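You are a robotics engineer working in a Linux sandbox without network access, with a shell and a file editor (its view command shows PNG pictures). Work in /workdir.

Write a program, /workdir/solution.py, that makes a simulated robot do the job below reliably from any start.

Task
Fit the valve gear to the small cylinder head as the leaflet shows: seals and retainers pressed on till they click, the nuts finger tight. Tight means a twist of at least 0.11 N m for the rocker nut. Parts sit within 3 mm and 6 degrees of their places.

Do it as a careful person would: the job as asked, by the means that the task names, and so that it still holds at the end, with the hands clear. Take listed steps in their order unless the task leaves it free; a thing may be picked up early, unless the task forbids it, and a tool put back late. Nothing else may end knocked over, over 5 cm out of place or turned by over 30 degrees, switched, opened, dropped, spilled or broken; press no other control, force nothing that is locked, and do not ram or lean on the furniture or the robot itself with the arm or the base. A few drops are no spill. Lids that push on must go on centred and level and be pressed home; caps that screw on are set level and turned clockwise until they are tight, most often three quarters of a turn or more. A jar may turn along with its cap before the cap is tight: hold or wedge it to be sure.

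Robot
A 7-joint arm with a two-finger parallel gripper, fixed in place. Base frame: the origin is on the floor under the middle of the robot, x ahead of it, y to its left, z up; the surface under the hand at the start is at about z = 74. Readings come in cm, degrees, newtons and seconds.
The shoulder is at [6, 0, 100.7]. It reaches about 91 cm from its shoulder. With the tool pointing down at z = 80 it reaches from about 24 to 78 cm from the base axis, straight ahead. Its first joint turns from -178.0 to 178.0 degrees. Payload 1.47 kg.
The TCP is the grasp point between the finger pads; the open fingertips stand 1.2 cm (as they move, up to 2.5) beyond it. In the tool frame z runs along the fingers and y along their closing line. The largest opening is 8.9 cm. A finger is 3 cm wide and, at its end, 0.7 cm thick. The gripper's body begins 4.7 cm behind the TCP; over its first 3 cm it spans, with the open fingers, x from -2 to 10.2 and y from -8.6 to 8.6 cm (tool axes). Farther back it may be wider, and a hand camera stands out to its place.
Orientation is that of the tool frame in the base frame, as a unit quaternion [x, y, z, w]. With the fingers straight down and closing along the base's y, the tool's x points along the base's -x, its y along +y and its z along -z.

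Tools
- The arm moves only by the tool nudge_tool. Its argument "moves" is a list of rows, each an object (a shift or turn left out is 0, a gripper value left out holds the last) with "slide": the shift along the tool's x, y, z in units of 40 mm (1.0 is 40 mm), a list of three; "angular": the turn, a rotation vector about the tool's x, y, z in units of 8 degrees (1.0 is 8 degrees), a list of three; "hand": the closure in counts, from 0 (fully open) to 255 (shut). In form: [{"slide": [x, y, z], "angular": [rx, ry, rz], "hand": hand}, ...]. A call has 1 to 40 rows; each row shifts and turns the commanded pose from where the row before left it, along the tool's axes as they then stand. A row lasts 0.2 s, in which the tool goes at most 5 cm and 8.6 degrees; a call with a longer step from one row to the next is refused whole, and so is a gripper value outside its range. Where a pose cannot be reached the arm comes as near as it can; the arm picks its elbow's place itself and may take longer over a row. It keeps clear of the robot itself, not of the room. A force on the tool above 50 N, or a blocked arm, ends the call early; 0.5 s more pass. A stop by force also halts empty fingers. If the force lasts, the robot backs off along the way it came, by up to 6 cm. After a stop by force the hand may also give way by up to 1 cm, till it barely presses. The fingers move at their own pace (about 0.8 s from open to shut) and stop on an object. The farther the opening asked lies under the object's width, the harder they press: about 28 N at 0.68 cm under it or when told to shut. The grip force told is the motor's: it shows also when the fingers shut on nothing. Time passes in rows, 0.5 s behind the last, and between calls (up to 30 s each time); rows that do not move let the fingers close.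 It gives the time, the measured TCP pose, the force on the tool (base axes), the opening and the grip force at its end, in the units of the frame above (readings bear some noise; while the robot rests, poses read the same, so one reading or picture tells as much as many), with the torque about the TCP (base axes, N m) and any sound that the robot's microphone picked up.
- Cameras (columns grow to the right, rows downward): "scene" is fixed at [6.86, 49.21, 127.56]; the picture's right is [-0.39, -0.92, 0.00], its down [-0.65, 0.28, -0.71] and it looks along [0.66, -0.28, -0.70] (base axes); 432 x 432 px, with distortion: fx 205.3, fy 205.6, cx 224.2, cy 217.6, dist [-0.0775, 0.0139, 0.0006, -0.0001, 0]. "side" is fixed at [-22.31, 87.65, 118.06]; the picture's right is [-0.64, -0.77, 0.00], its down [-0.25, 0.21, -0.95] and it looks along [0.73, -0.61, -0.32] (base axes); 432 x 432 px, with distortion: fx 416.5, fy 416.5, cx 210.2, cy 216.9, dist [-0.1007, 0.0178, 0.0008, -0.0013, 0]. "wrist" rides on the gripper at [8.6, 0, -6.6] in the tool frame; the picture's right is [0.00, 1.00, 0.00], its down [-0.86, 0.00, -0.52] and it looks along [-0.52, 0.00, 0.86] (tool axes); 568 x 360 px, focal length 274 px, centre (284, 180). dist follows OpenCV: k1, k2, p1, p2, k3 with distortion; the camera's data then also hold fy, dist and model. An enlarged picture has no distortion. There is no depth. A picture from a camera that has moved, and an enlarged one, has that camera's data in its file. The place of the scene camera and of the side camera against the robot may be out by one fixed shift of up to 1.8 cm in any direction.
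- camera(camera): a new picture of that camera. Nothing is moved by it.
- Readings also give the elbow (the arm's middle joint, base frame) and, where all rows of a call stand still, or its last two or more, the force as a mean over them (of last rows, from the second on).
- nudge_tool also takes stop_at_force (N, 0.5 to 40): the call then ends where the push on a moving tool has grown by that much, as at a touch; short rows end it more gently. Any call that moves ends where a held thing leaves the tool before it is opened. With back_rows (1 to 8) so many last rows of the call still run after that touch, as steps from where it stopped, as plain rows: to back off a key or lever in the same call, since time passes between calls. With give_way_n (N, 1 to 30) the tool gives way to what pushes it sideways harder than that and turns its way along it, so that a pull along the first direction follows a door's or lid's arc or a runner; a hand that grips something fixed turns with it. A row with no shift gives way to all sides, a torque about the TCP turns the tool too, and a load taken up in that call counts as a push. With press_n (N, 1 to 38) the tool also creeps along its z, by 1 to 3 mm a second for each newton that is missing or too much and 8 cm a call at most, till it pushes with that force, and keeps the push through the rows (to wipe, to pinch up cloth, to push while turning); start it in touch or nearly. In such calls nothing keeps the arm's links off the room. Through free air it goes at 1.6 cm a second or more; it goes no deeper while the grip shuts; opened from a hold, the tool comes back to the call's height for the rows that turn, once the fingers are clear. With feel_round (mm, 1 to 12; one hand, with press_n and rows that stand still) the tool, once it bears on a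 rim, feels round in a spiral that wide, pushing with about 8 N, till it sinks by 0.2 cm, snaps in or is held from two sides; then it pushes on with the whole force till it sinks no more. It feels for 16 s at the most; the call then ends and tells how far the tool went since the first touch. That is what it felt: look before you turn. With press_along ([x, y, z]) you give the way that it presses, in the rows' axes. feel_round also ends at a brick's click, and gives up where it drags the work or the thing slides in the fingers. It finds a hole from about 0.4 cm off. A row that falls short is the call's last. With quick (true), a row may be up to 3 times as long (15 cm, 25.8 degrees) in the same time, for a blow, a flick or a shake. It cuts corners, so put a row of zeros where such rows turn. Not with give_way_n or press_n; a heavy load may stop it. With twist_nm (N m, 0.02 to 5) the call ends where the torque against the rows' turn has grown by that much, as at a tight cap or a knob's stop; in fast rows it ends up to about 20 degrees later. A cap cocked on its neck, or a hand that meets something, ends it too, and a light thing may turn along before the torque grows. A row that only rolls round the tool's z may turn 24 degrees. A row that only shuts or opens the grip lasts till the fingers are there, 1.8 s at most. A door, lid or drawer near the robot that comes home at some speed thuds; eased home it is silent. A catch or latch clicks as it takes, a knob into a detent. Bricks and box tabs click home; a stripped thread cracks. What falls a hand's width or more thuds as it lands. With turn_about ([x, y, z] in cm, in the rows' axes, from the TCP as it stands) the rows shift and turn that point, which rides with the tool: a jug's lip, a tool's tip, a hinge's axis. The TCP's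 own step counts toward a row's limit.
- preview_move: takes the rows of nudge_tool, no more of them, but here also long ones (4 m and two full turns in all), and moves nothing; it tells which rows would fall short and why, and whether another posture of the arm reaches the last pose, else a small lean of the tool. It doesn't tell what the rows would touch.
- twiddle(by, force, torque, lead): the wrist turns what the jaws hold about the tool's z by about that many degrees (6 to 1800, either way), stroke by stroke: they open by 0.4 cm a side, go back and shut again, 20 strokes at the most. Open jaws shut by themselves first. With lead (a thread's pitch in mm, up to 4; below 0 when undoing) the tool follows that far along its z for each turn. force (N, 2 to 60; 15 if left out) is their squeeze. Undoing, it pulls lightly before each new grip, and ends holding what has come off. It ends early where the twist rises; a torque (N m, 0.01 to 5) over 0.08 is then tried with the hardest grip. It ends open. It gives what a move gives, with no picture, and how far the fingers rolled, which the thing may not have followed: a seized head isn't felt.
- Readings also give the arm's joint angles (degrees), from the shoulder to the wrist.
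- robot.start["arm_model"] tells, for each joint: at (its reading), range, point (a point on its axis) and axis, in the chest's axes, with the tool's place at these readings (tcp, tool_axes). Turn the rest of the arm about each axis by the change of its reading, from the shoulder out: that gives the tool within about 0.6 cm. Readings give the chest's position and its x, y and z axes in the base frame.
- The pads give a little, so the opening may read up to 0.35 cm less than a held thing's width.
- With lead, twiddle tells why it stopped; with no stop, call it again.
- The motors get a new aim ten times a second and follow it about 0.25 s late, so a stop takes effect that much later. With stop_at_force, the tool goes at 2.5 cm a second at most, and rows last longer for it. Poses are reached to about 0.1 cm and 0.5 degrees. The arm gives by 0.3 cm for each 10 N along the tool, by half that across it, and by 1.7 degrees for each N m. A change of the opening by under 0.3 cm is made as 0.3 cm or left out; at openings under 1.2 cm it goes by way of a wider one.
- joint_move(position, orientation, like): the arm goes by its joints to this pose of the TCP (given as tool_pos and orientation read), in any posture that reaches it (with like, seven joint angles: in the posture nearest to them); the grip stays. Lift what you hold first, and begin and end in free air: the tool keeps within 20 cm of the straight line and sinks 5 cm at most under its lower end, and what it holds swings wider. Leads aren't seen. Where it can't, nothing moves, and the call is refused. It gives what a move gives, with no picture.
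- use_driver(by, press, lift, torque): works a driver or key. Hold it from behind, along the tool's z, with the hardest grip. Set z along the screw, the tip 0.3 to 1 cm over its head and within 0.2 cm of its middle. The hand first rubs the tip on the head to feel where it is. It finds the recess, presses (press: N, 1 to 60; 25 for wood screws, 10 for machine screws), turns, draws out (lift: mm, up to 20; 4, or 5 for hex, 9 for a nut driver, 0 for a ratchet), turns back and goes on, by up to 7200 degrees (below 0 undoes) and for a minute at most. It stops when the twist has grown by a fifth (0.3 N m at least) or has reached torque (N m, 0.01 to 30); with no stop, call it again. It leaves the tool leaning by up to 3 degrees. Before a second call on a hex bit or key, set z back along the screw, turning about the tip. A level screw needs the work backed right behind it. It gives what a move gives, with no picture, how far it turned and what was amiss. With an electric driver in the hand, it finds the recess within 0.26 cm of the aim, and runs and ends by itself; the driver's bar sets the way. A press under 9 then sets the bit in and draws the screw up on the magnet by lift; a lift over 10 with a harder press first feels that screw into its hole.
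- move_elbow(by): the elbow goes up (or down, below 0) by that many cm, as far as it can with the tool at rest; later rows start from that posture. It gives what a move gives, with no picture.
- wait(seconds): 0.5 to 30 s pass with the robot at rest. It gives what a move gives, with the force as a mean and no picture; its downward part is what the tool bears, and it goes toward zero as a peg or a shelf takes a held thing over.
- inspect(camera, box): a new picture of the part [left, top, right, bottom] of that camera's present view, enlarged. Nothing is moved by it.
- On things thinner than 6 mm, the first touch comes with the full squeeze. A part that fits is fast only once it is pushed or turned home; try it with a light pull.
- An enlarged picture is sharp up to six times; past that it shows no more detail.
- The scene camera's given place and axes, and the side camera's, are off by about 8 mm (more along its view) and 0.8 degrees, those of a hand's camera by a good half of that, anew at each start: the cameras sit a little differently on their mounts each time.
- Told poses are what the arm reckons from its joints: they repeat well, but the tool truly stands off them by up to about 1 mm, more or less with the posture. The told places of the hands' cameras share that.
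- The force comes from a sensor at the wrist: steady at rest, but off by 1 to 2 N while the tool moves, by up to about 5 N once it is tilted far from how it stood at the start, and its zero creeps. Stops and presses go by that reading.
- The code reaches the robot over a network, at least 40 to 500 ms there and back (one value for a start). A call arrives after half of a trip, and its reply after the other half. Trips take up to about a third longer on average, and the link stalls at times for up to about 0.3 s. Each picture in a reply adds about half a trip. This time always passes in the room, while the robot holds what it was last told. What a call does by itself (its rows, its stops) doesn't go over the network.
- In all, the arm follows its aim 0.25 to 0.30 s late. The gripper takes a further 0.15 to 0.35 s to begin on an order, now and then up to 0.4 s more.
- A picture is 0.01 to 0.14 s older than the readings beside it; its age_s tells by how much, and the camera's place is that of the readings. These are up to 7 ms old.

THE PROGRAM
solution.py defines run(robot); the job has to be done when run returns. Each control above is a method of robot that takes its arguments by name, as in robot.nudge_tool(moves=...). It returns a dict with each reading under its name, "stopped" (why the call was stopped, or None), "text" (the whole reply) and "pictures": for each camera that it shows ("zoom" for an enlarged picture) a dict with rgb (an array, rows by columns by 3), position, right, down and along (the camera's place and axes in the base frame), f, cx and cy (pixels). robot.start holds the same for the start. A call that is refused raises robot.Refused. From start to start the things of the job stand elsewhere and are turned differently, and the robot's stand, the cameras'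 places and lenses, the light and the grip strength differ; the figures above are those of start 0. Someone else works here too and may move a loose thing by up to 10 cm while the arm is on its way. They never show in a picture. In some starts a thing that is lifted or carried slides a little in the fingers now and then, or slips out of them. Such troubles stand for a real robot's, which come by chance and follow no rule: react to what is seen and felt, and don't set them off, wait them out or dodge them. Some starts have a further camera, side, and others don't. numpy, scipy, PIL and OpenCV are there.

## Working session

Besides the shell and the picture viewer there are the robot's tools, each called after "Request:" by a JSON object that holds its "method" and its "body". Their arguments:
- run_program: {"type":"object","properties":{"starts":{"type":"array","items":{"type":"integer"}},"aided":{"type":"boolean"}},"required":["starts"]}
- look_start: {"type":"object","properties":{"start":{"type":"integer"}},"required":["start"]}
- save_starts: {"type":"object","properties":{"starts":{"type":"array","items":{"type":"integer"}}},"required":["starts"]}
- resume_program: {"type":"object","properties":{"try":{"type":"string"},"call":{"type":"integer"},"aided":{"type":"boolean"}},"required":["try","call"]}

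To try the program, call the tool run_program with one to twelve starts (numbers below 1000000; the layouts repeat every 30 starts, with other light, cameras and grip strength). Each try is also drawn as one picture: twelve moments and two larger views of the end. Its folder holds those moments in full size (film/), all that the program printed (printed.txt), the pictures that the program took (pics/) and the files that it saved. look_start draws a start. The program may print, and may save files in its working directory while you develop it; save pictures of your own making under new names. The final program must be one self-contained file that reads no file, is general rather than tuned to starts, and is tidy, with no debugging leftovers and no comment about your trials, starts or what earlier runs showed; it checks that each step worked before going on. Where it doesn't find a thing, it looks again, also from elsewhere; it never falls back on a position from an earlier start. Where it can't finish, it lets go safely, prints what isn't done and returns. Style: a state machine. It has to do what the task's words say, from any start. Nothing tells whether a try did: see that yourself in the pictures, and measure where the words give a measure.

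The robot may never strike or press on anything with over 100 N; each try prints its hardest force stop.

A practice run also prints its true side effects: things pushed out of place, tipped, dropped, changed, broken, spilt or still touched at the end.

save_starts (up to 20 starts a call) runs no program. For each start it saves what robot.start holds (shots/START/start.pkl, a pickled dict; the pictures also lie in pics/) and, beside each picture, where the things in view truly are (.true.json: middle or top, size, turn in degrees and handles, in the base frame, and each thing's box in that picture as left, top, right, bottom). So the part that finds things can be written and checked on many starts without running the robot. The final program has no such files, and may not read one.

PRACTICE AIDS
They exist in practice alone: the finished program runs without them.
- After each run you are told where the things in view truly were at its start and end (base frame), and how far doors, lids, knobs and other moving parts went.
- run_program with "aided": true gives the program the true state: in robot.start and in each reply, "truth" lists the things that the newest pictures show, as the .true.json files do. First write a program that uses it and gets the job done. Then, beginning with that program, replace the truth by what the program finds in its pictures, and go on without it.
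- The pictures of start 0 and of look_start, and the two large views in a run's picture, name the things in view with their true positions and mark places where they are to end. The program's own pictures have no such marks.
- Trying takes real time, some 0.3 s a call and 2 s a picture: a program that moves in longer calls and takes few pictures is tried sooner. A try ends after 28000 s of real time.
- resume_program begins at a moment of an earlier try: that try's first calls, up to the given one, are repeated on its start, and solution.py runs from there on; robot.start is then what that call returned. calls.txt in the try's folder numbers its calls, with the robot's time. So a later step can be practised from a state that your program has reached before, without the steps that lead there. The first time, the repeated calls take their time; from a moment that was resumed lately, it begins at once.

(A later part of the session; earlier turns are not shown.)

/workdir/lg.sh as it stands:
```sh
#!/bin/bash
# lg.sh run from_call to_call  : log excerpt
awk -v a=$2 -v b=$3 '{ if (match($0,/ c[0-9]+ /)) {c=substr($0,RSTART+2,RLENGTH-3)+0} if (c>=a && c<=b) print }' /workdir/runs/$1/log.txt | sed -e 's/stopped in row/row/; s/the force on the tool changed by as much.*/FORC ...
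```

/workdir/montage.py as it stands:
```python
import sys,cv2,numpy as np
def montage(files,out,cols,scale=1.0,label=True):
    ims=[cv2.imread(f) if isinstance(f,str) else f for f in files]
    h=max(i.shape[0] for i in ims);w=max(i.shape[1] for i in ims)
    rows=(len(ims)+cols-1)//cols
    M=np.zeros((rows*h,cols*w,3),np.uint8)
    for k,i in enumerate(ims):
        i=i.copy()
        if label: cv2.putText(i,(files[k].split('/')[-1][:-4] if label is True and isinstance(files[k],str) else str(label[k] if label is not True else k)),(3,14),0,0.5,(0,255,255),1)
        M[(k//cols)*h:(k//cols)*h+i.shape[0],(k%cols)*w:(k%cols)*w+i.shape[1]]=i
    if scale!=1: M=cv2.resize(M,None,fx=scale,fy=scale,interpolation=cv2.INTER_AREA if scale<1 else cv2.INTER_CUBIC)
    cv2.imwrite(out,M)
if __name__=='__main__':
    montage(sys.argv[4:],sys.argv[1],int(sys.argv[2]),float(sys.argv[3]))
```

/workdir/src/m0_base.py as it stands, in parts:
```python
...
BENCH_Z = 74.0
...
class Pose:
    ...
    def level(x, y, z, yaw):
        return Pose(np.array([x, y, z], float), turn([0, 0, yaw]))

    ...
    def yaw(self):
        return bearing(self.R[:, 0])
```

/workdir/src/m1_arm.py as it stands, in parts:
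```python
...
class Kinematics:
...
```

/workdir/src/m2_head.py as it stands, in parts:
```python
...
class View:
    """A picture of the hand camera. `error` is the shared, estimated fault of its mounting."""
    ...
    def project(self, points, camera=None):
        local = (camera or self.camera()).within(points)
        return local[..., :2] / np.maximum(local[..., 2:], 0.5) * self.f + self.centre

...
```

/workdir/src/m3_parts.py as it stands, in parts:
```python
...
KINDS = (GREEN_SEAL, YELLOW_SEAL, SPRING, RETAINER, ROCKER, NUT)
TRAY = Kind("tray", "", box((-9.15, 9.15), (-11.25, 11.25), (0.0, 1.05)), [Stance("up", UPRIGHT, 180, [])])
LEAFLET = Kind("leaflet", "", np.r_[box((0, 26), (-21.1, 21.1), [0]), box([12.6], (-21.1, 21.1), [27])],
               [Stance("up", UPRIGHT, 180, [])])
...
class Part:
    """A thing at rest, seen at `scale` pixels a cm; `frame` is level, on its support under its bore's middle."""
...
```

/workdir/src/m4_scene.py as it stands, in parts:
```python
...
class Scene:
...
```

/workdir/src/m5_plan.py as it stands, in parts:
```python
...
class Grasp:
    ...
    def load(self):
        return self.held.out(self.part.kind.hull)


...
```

```bash
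cd /workdir && cat > sv.py <<'E'
# sv.py run:pic[,pic..] ...  -> v/a.png
import sys,pickle,cv2,numpy as np
from montage import montage
def pic(run,n):
    d=pickle.load(open(f'/workdir/runs/{run}/v{n:03d}.pkl','rb')); d['rgb']=cv2.imdecode(d['rgb'],1); return d
if __name__=='__main__':
    ims=[]; cols=3; sc=1
    for a in sys.argv[1:]:
        if a.startswith('-'): cols,sc=a[1:].split(','); cols=int(cols); sc=float(sc); continue
        run,ns=a.split(':')
        for n in ns.split(','):
            im=np.ascontiguousarray(pic(run,int(n))['rgb'][...,::-1]); cv2.putText(im,f'{run[9:]}:{n}',(4,16),0,.55,(0,255,255),1); ims.append(im)
    montage(ims,'v/a.png',cols,sc,False)
E
python3 sv.py -3,0.8 022_start13:70,71,73 022_start8:77,78,57
```

```text
(no output)
```

View /workdir/v/a.png

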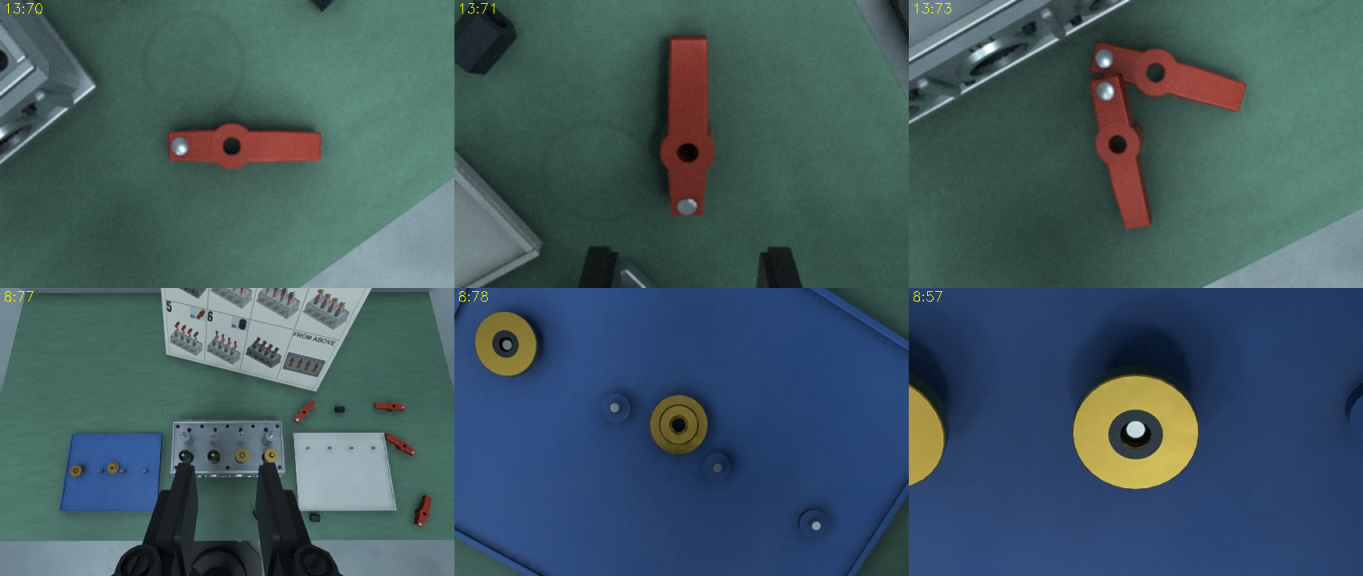

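```bash
cd /workdir && cat > sm.py <<'E'
# condensed log: one line per pick
import re,sys
for run in sys.argv[1:]:
    print('#####',run); line=''; st=''
    for l in open(f'/workdir/runs/{run}/log.txt'):
        m=re.match(r'== (\w+) c(\d+) step(\d+)',l)
        if m:
            st=m[1]
            if st in('examine','survey','check_rockers','recover','find_head'):
                if line: print(line)
                line=f'c{m[2]} s{m[3]} {st[:4]}'
            elif st in('put_back','set_down','tighten'): line+=' '+st
            continue
        if m:=re.match(r'\s+part (\w+)[ \w]*/(\w+) at\[\s*(\S+)\s+(\S+)',l): line+=f' {m[1]}/{m[2]}({float(m[3]):.0f},{float(m[4]):.0f})'
        elif m:=re.match(r'\s+plan tilt(\S+) yaw(\S+) r(\d+).*?(tilt(\S+))?$',l): line+=f' t{m[1]}y{m[2]}r{m[3]}'+(f'>{m[5]}' if m[5] else '')
        elif m:=re.match(r'\s+find_top .*\[\s*(\S+)\s+(\S+).*strength (\S+)',l): line+=f' top({m[1]},{m[2]},{m[3]})'
        elif m:=re.match(r'\s+measure .*, (\S+)\)',l): line+=f' yaw{m[1]}'
        elif 'SETBACK' in l or 'REFUSED' in l or 'limit' in l or 'Error' in l or l.startswith('END') or 'cpu' in l: line+=' !'+l.strip()[:70]
        elif m:=re.match(r"\s+c\d+ t\S+ (\w+)(\{.*?\})? p\[\s*(\S+)\s+(\S+)\s+(\S+?)\s*\] w(\S+)",l):
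            o=m[2] or ''
            if "'hand': 0.0" in o: line+=f' w{m[6]}'
            elif 'feel_round' in o: line+=f' FEEL{m[5]}'
            elif 'stop_at_force' in o and (st in('thread','feel_seat') or 'stop\':' in l): line+=f" {'z' if st!='feel_seat' else 'T'}{m[5]}"
            elif m[1]=='twidd': line+=f" tw{m[5]}"+('!' if 'torque asked' in l else '')
            if 'snap' in l: line+=' snap'
    print(line)
E
python3 sm.py 022_start0; ./lg.sh 022_start0 150 156
```

```text
##### 022_start0
c0 s0 find
c6 s0 surv
c40 s0 exam green/up(-19,-4) t0y-1r30 top(0.09,-0.01,2.89) w1.56 top(-0.12,-0.04,2.23) z7.34 FEEL3.68 z3.69 T5.01 snap
c73 s1 exam yellow/down(12,16) t0y-2r67 top(0.03,-0.01,2.63) w1.56 top(-0.04,-0.03,2.26) z7.42 FEEL3.78 z3.78 T5.02 snap
c108 s2 exam yellow/down(11,41) t35y-3r81>35 w1.56 set_down
c123 s2 exam yellow/up(13,17) t0y-3r68 top(0.05,-0.03,2.67) w1.56 top(-0.02,-0.07,2.25) z4.14 FEEL3.65 z3.69 T5.44 !c154 t282.2 nudge{'press_n': 26} p[-2.62  2.82  4.89] w0.76 F[-0.7, -0
c158 s3 exam green/up(-18,32) t0y-4r58 top(0.11,-0.01,2.98) w1.52 top(-0.05,-0.03,2.33) z3.75 T4.99 snap
c187 s4 exam spring/up(-10,12) t0y-27r47 w2.52 z4.57 T6.95
c214 s5 exam spring/up(-16,10) t0y-2r42 w2.56 z4.53 T6.93
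c240 s6 exam spring/up(9,26) t0y5r70 w2.6 z4.51 T6.91
c266 s7 exam spring/up(-4,45) t20y1r77>20 w2.6 set_down
c279 s7 exam spring/up(13,17) t0y-3r68 w2.6 z4.54 T6.9
c306 s8 exam retainer/up(-5,20) t0y-1r56 top(0.,0.,2.74) w2.6 top(0.04,0.,3.08) z6.87 T7.66 snap
c337 s9 exam retainer/up(-5,25) t0y-4r60 top(0.,0.,2.75) w2.6 top(-0.05,0.02,2.94) z8.2 FEEL6.83 z6.83 T7.66 snap
c372 s10 exam retainer/up(-5,31) t0y-7r64 top(0.,0.,2.79) w2.6 top(-0.02,0.02,2.98) z8.19 FEEL6.84 z6.85 T7.65 snap
c405 s11 exam retainer/up(-5,36) t0y5r68 top(0.,0.,2.72) w2.68 top(-0.02,0.01,3.13) z6.88 T7.67 snap
c434 s12 exam rocker/up(-12,-8) t0y152r34>0 w7.48 set_down z-4.49
c450 s12 exam rocker/up(-13,-51) t0y-90r44 top(0.,0.,1.83) w2.16 top(0.,0.,3.15) z8.05 T9.34 yaw0.1
c482 s13 exam rocker/up(-12,-28) t0y-59r33>0 w2.16 set_down
c497 s13 exam rocker/up(-13,-51) t0y-0r44 top(0.13,0.,2.27) w2.16 top(0.08,-0.,2.82) z8.02 T9.34 yaw-0.3
c531 s14 exam rocker/up(9,-25) t0y-36r53 top(0.13,0.,2.27) w0.0
c543 s14 exam rocker/up(-9,-37) t0y52r39>0 w2.16 set_down
c558 s14 exam rocker/up(-13,-51) t0y1r44 top(0.,0.,2.01) w2.16 top(0.,0.,3.16) z8.07 T9.35 yaw0.1
c592 s15 exam rocker/up(9,-26)
c597 s15 exam rocker/up(11,-16) t0y-38r55 top(0.13,0.,2.34) w2.16 top(0.05,0.,2.63) z10.28 FEEL8.02 z8.02 T9.28 yaw-0.9
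c634 s16 exam nut/side(-10,4) t40y-23r41>-34 w1.84 set_down
c649 s16 exam nut/up(-13,9) t0y29r43 top(0.03,-0.01,2.67) w1.6 top(0.03,-0.01,3.68) z10.58 tighten tw10.33 tw10.17 tw9.86 tw9.85! T11.34
c682 s17 exam nut/side(18,-39) t45y46r64>-29 w1.84 set_down
c695 s17 exam nut/up(9,-47) t0y15r59 top(0.,0.,2.82) w1.6 top(-0.02,0.01,3.60) z10.55 tighten tw10.32 tw10.08 tw9.81 tw9.8! T11.29
c726 s18 exam nut/side(-3,-44) t45y57r47>-29 w2.0 set_down
c739 s18 exam nut/up(-13,-51) t45y-91r43>-29 w1.84 set_down
c752 s18 exam nut/up(-13,-51) t0y27r44 top(0.,0.,3.17) w1.6 top(0.11,-0.01,3.96) z10.55 tighten tw10.3 tw10.06 tw9.71 tw9.7! T11.31
c786 s19 exam nut/side(-3,-48) t45y-87r50>-29 w2.0 set_down
c799 s19 exam nut/up(-3,-49) t45y-88r49>-29 w1.84 set_down
c812 s19 exam nut/up(-3,-49) t0y-28r50 top(0.,0.,2.80) w1.6 top(-0.03,0.,3.82) z10.57 tighten tw10.27 tw10.05 tw9.77 tw9.77! T11.33
c846 s20 chec yaw0.2 yaw-0.2 yaw0.1 yaw-0.7 !END 0
 c150 t276.2 nudge p[-2.81 2.63 5.67] w2.84 F[-0.2, 0.1, -0.4] 
 c151 t277.3 nudge p[-2.7 2.61 5.67] w2.84 F[-0.2, 0.2, 0.0] 
 c152 t278.8 nudge{'hand': 0.8} p[-2.66 2.75 5.68] w0.92 F[0.9, 2.1, -0.4] 
 c153 t280.4 nudge{'saf': 6.0} p[-2.72 2.75 5.44] w0.92 F[-0.3, 1.5, -1.3] {'stop': 'row 4: FORCE
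 c154 t282.2 nudge{'press_n': 26} p[-2.62 2.82 4.89] w0.76 F[-0.7, -0.2, 0.7] {'heard': 'snap', 'stop': 'row 6: the force on the tool passed its limit at 50 N (the readings are from after the stop); the c'}
 c155 t283.3 nudge p[-2.62 2.88 7.3 ] w0.76 F[0.2, 0.0, 0.0] 
 c156 t285.0 nudge{'hand': 3.0} p[-2.58 2.88 7.32] w2.96 F[-0.1, -0.1, 0.0] 
```

```bash
cd /workdir && cat > rv.py <<'E'
# rebuild views / scenes from a run
import sys,glob,pickle,time,re
import numpy as np,cv2
from montage import montage
np.set_printoptions(suppress=True,linewidth=200,precision=2)
exec('\n\n'.join(open(f).read() for f in sorted(glob.glob('/workdir/src/m[0-6]_*.py'))))
def view(run,n):
    d=pickle.load(open(f'/workdir/runs/{run}/v{n:03d}.pkl','rb'))
    v=View(dict(rgb=cv2.imdecode(d['rgb'],1),f=d['f'],cx=d['c'][0]+.5,cy=d['c'][1]+.5),Pose(*d['tool']),d['width'],d['error']); v.truth=d['truth']; v.state=d['state']; return v
ALL={k.name:k for k in KINDS+(TRAY,LEAFLET)}
def part(t): k=ALL[t[0]]; return Part(k,k.stances[t[1]],Pose.level(*t[2],t[3]),*t[4:7])
def mk(d):
    S=Scene.__new__(Scene); S.head=Pose.level(*d['head'][0],d['head'][1]); S.bench=Pose.level(*S.head.p[:2],BENCH_Z,S.head.yaw)
    S.bench_colour=d['colour']; S.front=d['front']; S.sides=d['sides']; S.trays={k:part(t) for k,t in d['trays'].items()}; S.leaflet=d['leaflet'] and part(d['leaflet'])
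    S.parts=[part(t) for t in d['parts']]; S.stacks=[[ALL[n] for n in st] for st in d['stacks']]; return S
def scene(run,pic):
    ds=pickle.load(open(f'/workdir/runs/{run}/scenes.pkl','rb')); return mk(([d for d in ds if d[1]<pic] or ds[:1])[-1][2])
def pics(run,state):
    out=[];st=None
    for l in open(f'/workdir/runs/{run}/log.txt'):
        if m:=re.match(r'== (\w+) c\d+ step(\d+)',l): st,step=m[1],int(m[2])
        elif (m:=re.match(r'\s+pic(\d+) half(\S+)',l)) and st==state: out.append((int(m[1]),step,float(m[2])))
    return out
def bgr(v): return np.ascontiguousarray(v.rgb[...,::-1])
def poly(im,v,pts,c=(255,255,255),hull=True):
    p=np.clip(v.project(pts),-3000,3000).astype(np.float32)
    cv2.polylines(im,[((cv2.convexHull(p) if hull else p)*8).astype(np.int32)],True,c,1,cv2.LINE_AA,3)
def kin(run): return Kinematics(pickle.load(open(f'/workdir/shots/{int(run.split("start")[1])%30}/start.pkl','rb')))
E
python3 - <<'E'
from rv import *
r='022_start0'
b=[p for p in pics(r,'bring') if p[2]>0]; print(b)
ex=[p for p in pics(r,'examine') if p[1]>=16]; print(ex)
ims=[bgr(view(r,n)) for n,s,_ in b if s in (0,1,8,12,13,16)]+[bgr(view(r,n))[100:260,158:410].repeat(2,0).repeat(2,1) for n,s,_ in ex if s>=18]
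montage(ims,'v/a.png',3,.9,False)
E
```

```text
[(19, 0, 2.0), (23, 1, 2.0), (28, 2, 2.0), (32, 3, 2.0), (49, 8, 2.0), (53, 9, 2.0), (57, 10, 2.0), (61, 11, 2.0), (67, 12, 2.0), (74, 13, 2.0), (83, 14, 2.0), (90, 15, 2.0), (96, 16, 2.0), (101, 17, 2.0), (107, 18, 2.0), (113, 19, 2.0)]
[(92, 16, 7.0), (93, 16, 7.0), (97, 17, 7.0), (98, 17, 7.0), (102, 18, 7.0), (103, 18, 7.0), (104, 18, 7.0), (108, 19, 7.0), (109, 19, 7.0), (110, 19, 7.0)]
```

View /workdir/v/a.png

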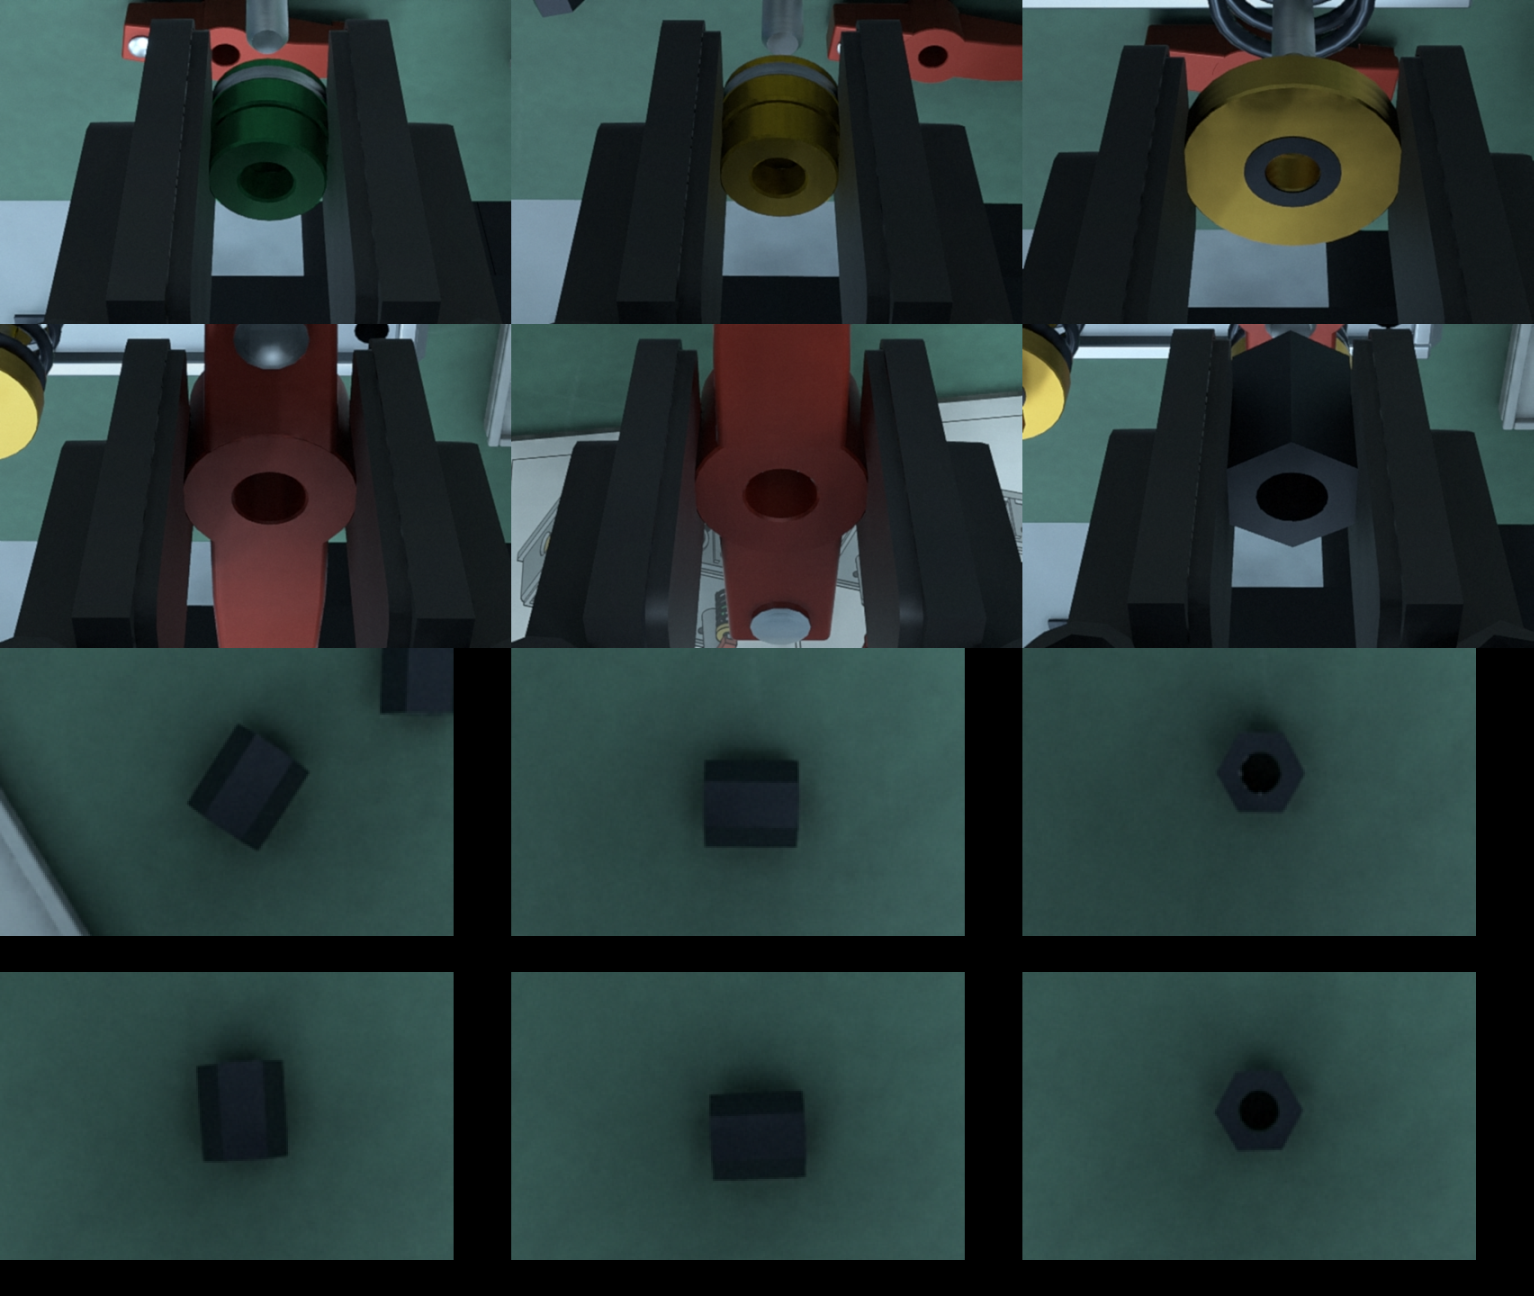

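```bash
cd /workdir && wc -l src/*.py && cat build.sh && cat src/dbg.py && cat src/m0_base.py src/m1_arm.py
```

```text
   44 src/collect.py
   87 src/dbg.py
  103 src/m0_base.py
  136 src/m1_arm.py
  195 src/m2_head.py
  260 src/m3_parts.py
  174 src/m4_scene.py
  233 src/m5_plan.py
  399 src/m6_job.py
    1 src/x.py
 1632 total
#!/bin/bash
# build.sh [final | dev [extra.py]]
cd /workdir
python3 - "$@" <<'P'
import sys,glob,ast
s='\n\n\n'.join(open(f).read().strip('\n') for f in sorted(glob.glob('src/m[0-6]_*.py')))+'\n'
if sys.argv[1]!='final': s+=open('src/dbg.py').read()+''.join(open(f).read() for f in sys.argv[2:])
ast.parse(s); open('solution.py','w').write(s); print(s.count('\n'),'lines')
P


# ======== DEV ONLY ========
import pickle as _pk, time as _tm, traceback as _tb
np.set_printoptions(suppress=True, linewidth=200, precision=2)
_log = None
def L(*a):
    print(*a, file=_log, flush=True)
def _name(st): return getattr(st, '__name__', str(st))
_J = {}
def _hf(p):
    j = _J['j']
    return np.round(j.head.within(p), 2) if j.head is not None else np.round(p, 2)
def _desc(p): return f"{p.kind.name}/{p.stance.name} at{np.round(_J['j'].scene.bench.within(p.frame.p),2)} yaw{p.frame.yaw:.0f} mf{p.misfit:.2f} tr{p.tries}"
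class _Spy:
    def __init__(s, robot): s.r = robot; s.start = robot.start; s.Refused = robot.Refused; s.n = 0; s.pics = 0; s.truth = []
    def __getattr__(s, name):
        def call(**k):
            try: r = getattr(s.r, name)(**k)
            except s.r.Refused as e:
                L('    REFUSED', name, str(e)[:300]); raise
            s.n += 1
            if 'truth' in r and r.get('pictures'): s.truth = r['truth']
            if name in ('camera', 'inspect'): s.pics += 1; return r
            opts = {a: b for a, b in k.items() if a not in ('moves', 'position', 'orientation', 'like')}
            if name == 'nudge_tool' and 'hand' in k['moves'][0]: opts['hand'] = round(8.88 * (1 - k['moves'][0]['hand'] / 255), 2)
            ex = {a: r[a] for a in ('heard', 'fingers rolled', 'the tool went since the first touch') if r.get(a) is not None}
            if r.get('stopped'): ex['stop'] = r['stopped'][:110]
            if name == 'joint_move': ex['dq'] = int(np.abs(np.array(r['joint angles']) - k['like']).max())
            if name != 'wait' or ex: L(f"    c{s.n} t{r['time']} {name[:5]}{opts or ''} p{_hf(np.array(r['tool_pos']))} w{r['width']} F{r['ft_force']} {ex or ''}")
            return r
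        return call
_view0 = Camera.view
def _view(self, point=None, half=0.0):
    v = _view0(self, point, half); n = self.robot.pics
    L(f"    pic{n} half{half:.1f}")
    _pk.dump(dict(rgb=cv2.imencode('.png', v.rgb)[1], f=v.f, c=v.centre, tool=(v.tool.p, v.tool.R), width=v.width, error=v.error.copy(), truth=self.robot.truth, state=_J.get('state')), open(f'v{n:03d}.pkl', 'wb'))
    return v
Camera.view = _view
_top0 = find_top
def find_top(view, pose, kind, reach):
    p, st = _top0(view, pose, kind, reach); L(f"    find_top {kind.name} shift(tool){view.tool.R.T @ (p.p - pose.p)} strength {st:.2f}"); return p, st
_fh0 = fit_head
def fit_head(views, head, calibrate=False):
    h = _fh0(views, head, calibrate)
    L('    fit_head', None if h is None else (h.p.round(2), round(h.yaw, 2), 'shift', head.within(h.p).round(2), [len(find_holes(v, h)[0]) for v in views]), views[0].error if calibrate else ''); return h
_up0 = Scene.update
def _up(self, view):
    f = _up0(self, view)
    if _J.get('state') != 'survey': L('    sees', '; '.join(_desc(p) for p, _ in f))
    return f
Scene.update = _up
_me0 = Scene.measure
def _me(self, view, part):
    r = _me0(self, view, part); L('    measure', r and (_desc(r), round(wrap(r.frame.yaw - self.head.yaw), 1))); return r
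Scene.measure = _me
def _dump(job):
    sc = job.scene
    d = lambda p: (p.kind.name, p.kind.stances.index(p.stance), p.frame.p, p.frame.yaw, p.misfit, p.scale, p.tries)
    return dict(head=(job.head.p, job.head.yaw), colour=sc.bench_colour, front=sc.front, sides=sc.sides, trays={k: d(v) for k, v in sc.trays.items()}, leaflet=sc.leaflet and d(sc.leaflet), parts=[d(p) for p in sc.parts], stacks=[[k.name for k in st] for st in sc.stacks], error=job.camera.error.copy(), slants=job.camera.slants, left=len(job.steps), joints=job.arm.joints)
def run(robot):
    global _log
    _log = open('log.txt', 'w'); spy = _Spy(robot); job = _J['j'] = Job(spy)
    state = job.find_head; dumps = []
    if 'PREPARE' in globals(): state = PREPARE(job) or state
    while state:
        _J['state'] = _name(state); t0 = _tm.process_time()
        L(f"== {_name(state)} c{spy.n} step{20 - len(job.steps)} looks{job.looks}")
        if job.scene and _name(state) == 'examine':
            dumps.append((spy.n, spy.pics, _dump(job))); _pk.dump(dumps, open('scenes.pkl', 'wb')); L('    part', _desc(job.part))
        try:
            was = _name(state); state = state()
            if was == 'survey' and job.scene:
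                sc = job.scene
                L('    scene', sc.front, sc.sides, [_desc(t) for t in sc.trays.values()], sc.leaflet and _desc(sc.leaflet), [sum(p.kind is k for p in sc.parts) for k in KINDS])
            if _name(state) == 'pick':
                g = job.plan.grasp; rel = job.plan.release
                L(f"    plan tilt{g.tilt} yaw{wrap(g.yaw - bearing(g.pose.p - job.shoulder)):.0f} r{flat(g.pose.p - job.shoulder):.0f} w{g.width} held{g.held.p}", rel and f"-> {_hf(rel.p)} tilt{np.degrees(np.arcsin(rel.R[2, 0])):.0f}")
                if spy.truth:
                    t = min(spy.truth, key=lambda t: flat(np.array(t['centre']) - g.part.middle)); L('    truth', t['name'], np.round(t['centre'] - g.part.middle, 2), t.get('yaw'), t.get('tilt'), t.get('foot_top_z'))
        except Setback as e:
            L('  SETBACK', e); print(f'Setback c{spy.n}:', e); state = job.recover
        except Exception:
            L(_tb.format_exc()); raise
        if _tm.process_time() - t0 > 6: L(f'    cpu {_tm.process_time() - t0:.1f}')
        if 'STOP' in globals() and STOP(job, state): break
    L('END', len(job.steps)); print('END left', len(job.steps), 'calls', spy.n, 'pics', spy.pics, 't', job.arm.reply['time'])
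"""Fits seals, springs, retainers, rocker arms and nuts to a small cylinder head.

Lengths are in cm, angles in degrees, forces in newtons; poses are in the robot's base frame.
"""
import functools
import itertools
from dataclasses import dataclass

import cv2
import numpy as np
from scipy import ndimage
from scipy.optimize import least_squares
from scipy.spatial.transform import Rotation

UP = np.array([0.0, 0.0, 1.0])
BENCH_Z = 74.0


# ---------------------------------------------------------------------------------------------
# Geometry
# ---------------------------------------------------------------------------------------------

def turn(vector):
    """Rotation matrix of a rotation vector in degrees."""
    return cv2.Rodrigues(np.radians(np.asarray(vector, float)))[0]


def turn_between(a, b):
    """Rotation vector in degrees, in the axes of a, that takes orientation a to b."""
    return np.degrees(Rotation.from_matrix(a.T @ b).as_rotvec())


def heading(yaw):
    return np.array([np.cos(np.radians(yaw)), np.sin(np.radians(yaw)), 0.0])


def bearing(vector):
    return float(np.degrees(np.arctan2(vector[1], vector[0])))


def wrap(angle, period=360.0):
    return (angle + period / 2) % period - period / 2


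def norm(vector):
    return float(np.linalg.norm(vector))


def flat(vector):
    """Length of a vector's horizontal part."""
    return float(np.hypot(vector[0], vector[1]))


def hand_axes(yaw, tilt=0.0):
    """Fingers down with the camera on the side `yaw`; a tilt above 0 swings the fingers that way."""
    return turn([0, 0, yaw + 180]) @ np.diag([-1.0, 1.0, -1.0]) @ turn([0, tilt, 0])


def box(xs, ys, zs):
    """The corners of a box."""
    return np.array(list(itertools.product(xs, ys, zs)), float)


def ring(radius, heights, count=24, phase=0.0, centre=(0.0, 0.0)):
    """Points on circles about a vertical axis."""
    return np.array([radius * heading(phase + 360 * i / count) + [*centre, z]
                     for z in np.atleast_1d(heights) for i in range(count)])


@dataclass
class Pose:
    p: np.ndarray
    R: np.ndarray

    @staticmethod
    def level(x, y, z, yaw):
        return Pose(np.array([x, y, z], float), turn([0, 0, yaw]))

    def __matmul__(self, other):
        return Pose(self.p + self.R @ other.p, self.R @ other.R)

    def inverse(self):
        return Pose(-self.R.T @ self.p, self.R.T)

    def out(self, points):
        """Points of this frame in the outer frame."""
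        return np.asarray(points, float) @ self.R.T + self.p

    def within(self, points):
        """Points of the outer frame in this frame."""
        return (np.asarray(points, float) - self.p) @ self.R

    def shifted(self, shift):
        return Pose(self.p + shift, self.R)

    def toward(self, other, share):
        return Pose(self.p + share * (other.p - self.p), self.R @ turn(share * turn_between(self.R, other.R)))

    @property
    def yaw(self):
        return bearing(self.R[:, 0])


# ---------------------------------------------------------------------------------------------
# The arm
# ---------------------------------------------------------------------------------------------

OPEN = 8.88
CAMERA_MOUNT = Pose(np.array([8.635, 0.0, -6.6]),
                    np.array([[0.0, -0.8553, -0.5182], [1.0, 0.0, 0.0], [0.0, -0.5182, 0.8553]]))


def tip_reach(width):
    """How far the fingertips stand beyond the TCP at an opening."""
    return np.sqrt(5.5 ** 2 - (width / 2 - 0.895) ** 2) - 3.004


def finger_boxes(width):
    """The two pads and their backings in the tool frame, each as ranges along x, y and z."""
    tip, half = tip_reach(width), width / 2
    return [((-across, across), (side * half, side * (half + thick)), (tip - 4.0, tip - short))
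            for side in (1, -1) for across, thick, short in ((1.55, 0.7, 0.0), (0.75, 1.35, 0.8))]


class Kinematics:
    def __init__(self, start):
        model = start["arm_model"]
        chest = np.array(start["chest position"], float)
        self.at = np.array(model["at"], float)
        self.limits = np.array(model["range"], float)
        self.points = np.array(model["point"], float) + chest
        self.axes = np.array(model["axis"], float)
        self.axes /= np.linalg.norm(self.axes, axis=1, keepdims=True)
        self.tool = Pose(np.array(start["tool_pos"], float), Rotation.from_quat(start["orientation"]).as_matrix())
        self.shoulder = self.points[0]

    def forward(self, joints):
        """The tool's pose, and a point on each joint's axis and its direction."""
        R, t = np.eye(3), np.zeros(3)
        points, axes = np.empty((7, 3)), np.empty((7, 3))
        for i, change in enumerate(np.radians(joints - self.at)):
            points[i], axes[i] = R @ self.points[i] + t, R @ self.axes[i]
            step = cv2.Rodrigues(axes[i] * change)[0]
            R, t = step @ R, step @ (t - points[i]) + points[i]
        return Pose(R @ self.tool.p + t, R @ self.tool.R), points, axes

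    def solve(self, pose, seed=None, margin=4.0):
        """Joint angles with the elbow up that reach the pose, or None."""
        low, high = self.limits[:, 0] + margin, self.limits[:, 1] - margin
        if seed is None:
            side = bearing(pose.p - 20 * pose.R[:, 2] - self.shoulder)
            roll = wrap(side - bearing(pose.R[:, 1]) - 90)
            seed = [side, 10, 0, 100, 0, max(15.0, 60 - np.degrees(np.arccos(-pose.R[2, 2]))), roll]
        joints = np.clip(np.array(seed, float), low, high)
        for step in range(60):
            now, points, axes = self.forward(joints)
            error = np.r_[pose.p - now.p, 20 * cv2.Rodrigues(pose.R @ now.R.T)[0].ravel()]
            if norm(error) < 0.03 and step > 5:
                return joints
            jacobian = np.r_[np.cross(axes, now.p - points).T, 20 * axes.T]
            pull = np.radians([0, 0, -0.3 * joints[2], 0, -0.1 * joints[4], 0, 0]) * (step < 12)
            inverse = jacobian.T @ np.linalg.inv(jacobian @ jacobian.T + np.eye(6))
            change = np.degrees(inverse @ (error - jacobian @ pull) + pull)
            joints = np.clip(joints + change * min(1.0, 20 / max(np.abs(change).max(), 1e-9)), low, high)
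        return None


class Arm:
    """Moves the arm and keeps its latest readings and its commanded pose."""

    def __init__(self, robot):
        self.robot = robot
        self.model = Kinematics(robot.start)
        self.reply = robot.start
        self.aim = self.pose
        self.heard = ""

    @property
    def pose(self):
        return Pose(np.array(self.reply["tool_pos"], float), Rotation.from_quat(self.reply["orientation"]).as_matrix())

    @property
    def joints(self):
        return np.array(self.reply["joint angles"], float)

    @property
    def width(self):
        return float(self.reply["width"])

    @property
    def stopped(self):
        return self.reply.get("stopped") or ""

    def note(self, reply):
        self.reply = reply
        self.heard += " " + str(reply.get("heard") or "")

    def settle(self):
        """Comes to rest in free air."""
        self.note(self.robot.wait(seconds=0.5))
        if norm(self.aim.p - self.pose.p) > 0.2 or norm(turn_between(self.aim.R, self.pose.R)) > 1.0:
            self.aim = self.pose

    def swing(self, pose, joints):
        """Goes to a pose by the joints; False if the robot refuses or is stopped."""
        try:
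            self.note(self.robot.joint_move(position=pose.p.tolist(), like=joints.tolist(),
                                            orientation=Rotation.from_matrix(pose.R).as_quat().tolist()))
        except self.robot.Refused:
            return False
        self.aim = self.pose if self.stopped else pose
        return not self.stopped

    def slide(self, pose, step=3.0, **options):
        """Goes to a pose in a straight line, `step` cm a row; False if it is stopped on the way."""
        start = self.aim
        shift, spin = pose.p - start.p, turn_between(start.R, pose.R)
        count = int(np.clip(np.ceil(max(norm(shift) / step, norm(spin) / 6)), 1, 40))
        rows = [{"slide": ((start.R @ turn(spin * i / count)).T @ shift / count / 4).tolist(),
                 "angular": (spin / count / 8).tolist()} for i in range(count)]
        self.note(self.robot.nudge_tool(moves=rows, **options))
        share = (self.pose.p - start.p) @ shift / max(shift @ shift, 1e-6) if self.stopped else 1.0
        self.aim = start.toward(pose, np.clip(share, 0, 1))
        return not self.stopped

    def rise(self, height, **options):
        return self.slide(self.aim.shifted(height * UP), **options)

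    def press(self, force, **options):
        """Pushes along the fingers for two seconds, or for as long as feeling round takes."""
        self.note(self.robot.nudge_tool(moves=[{"slide": [0, 0, 0]}] * 10, press_n=force, **options))
        self.aim = Pose(self.pose.p, self.aim.R)

    def grip(self, width):
        self.note(self.robot.nudge_tool(moves=[{"hand": float(np.clip(255 * (1 - width / OPEN), 0, 255))}]))

    def twiddle(self, **options):
        self.note(self.robot.twiddle(**options))
        self.aim = self.pose
```

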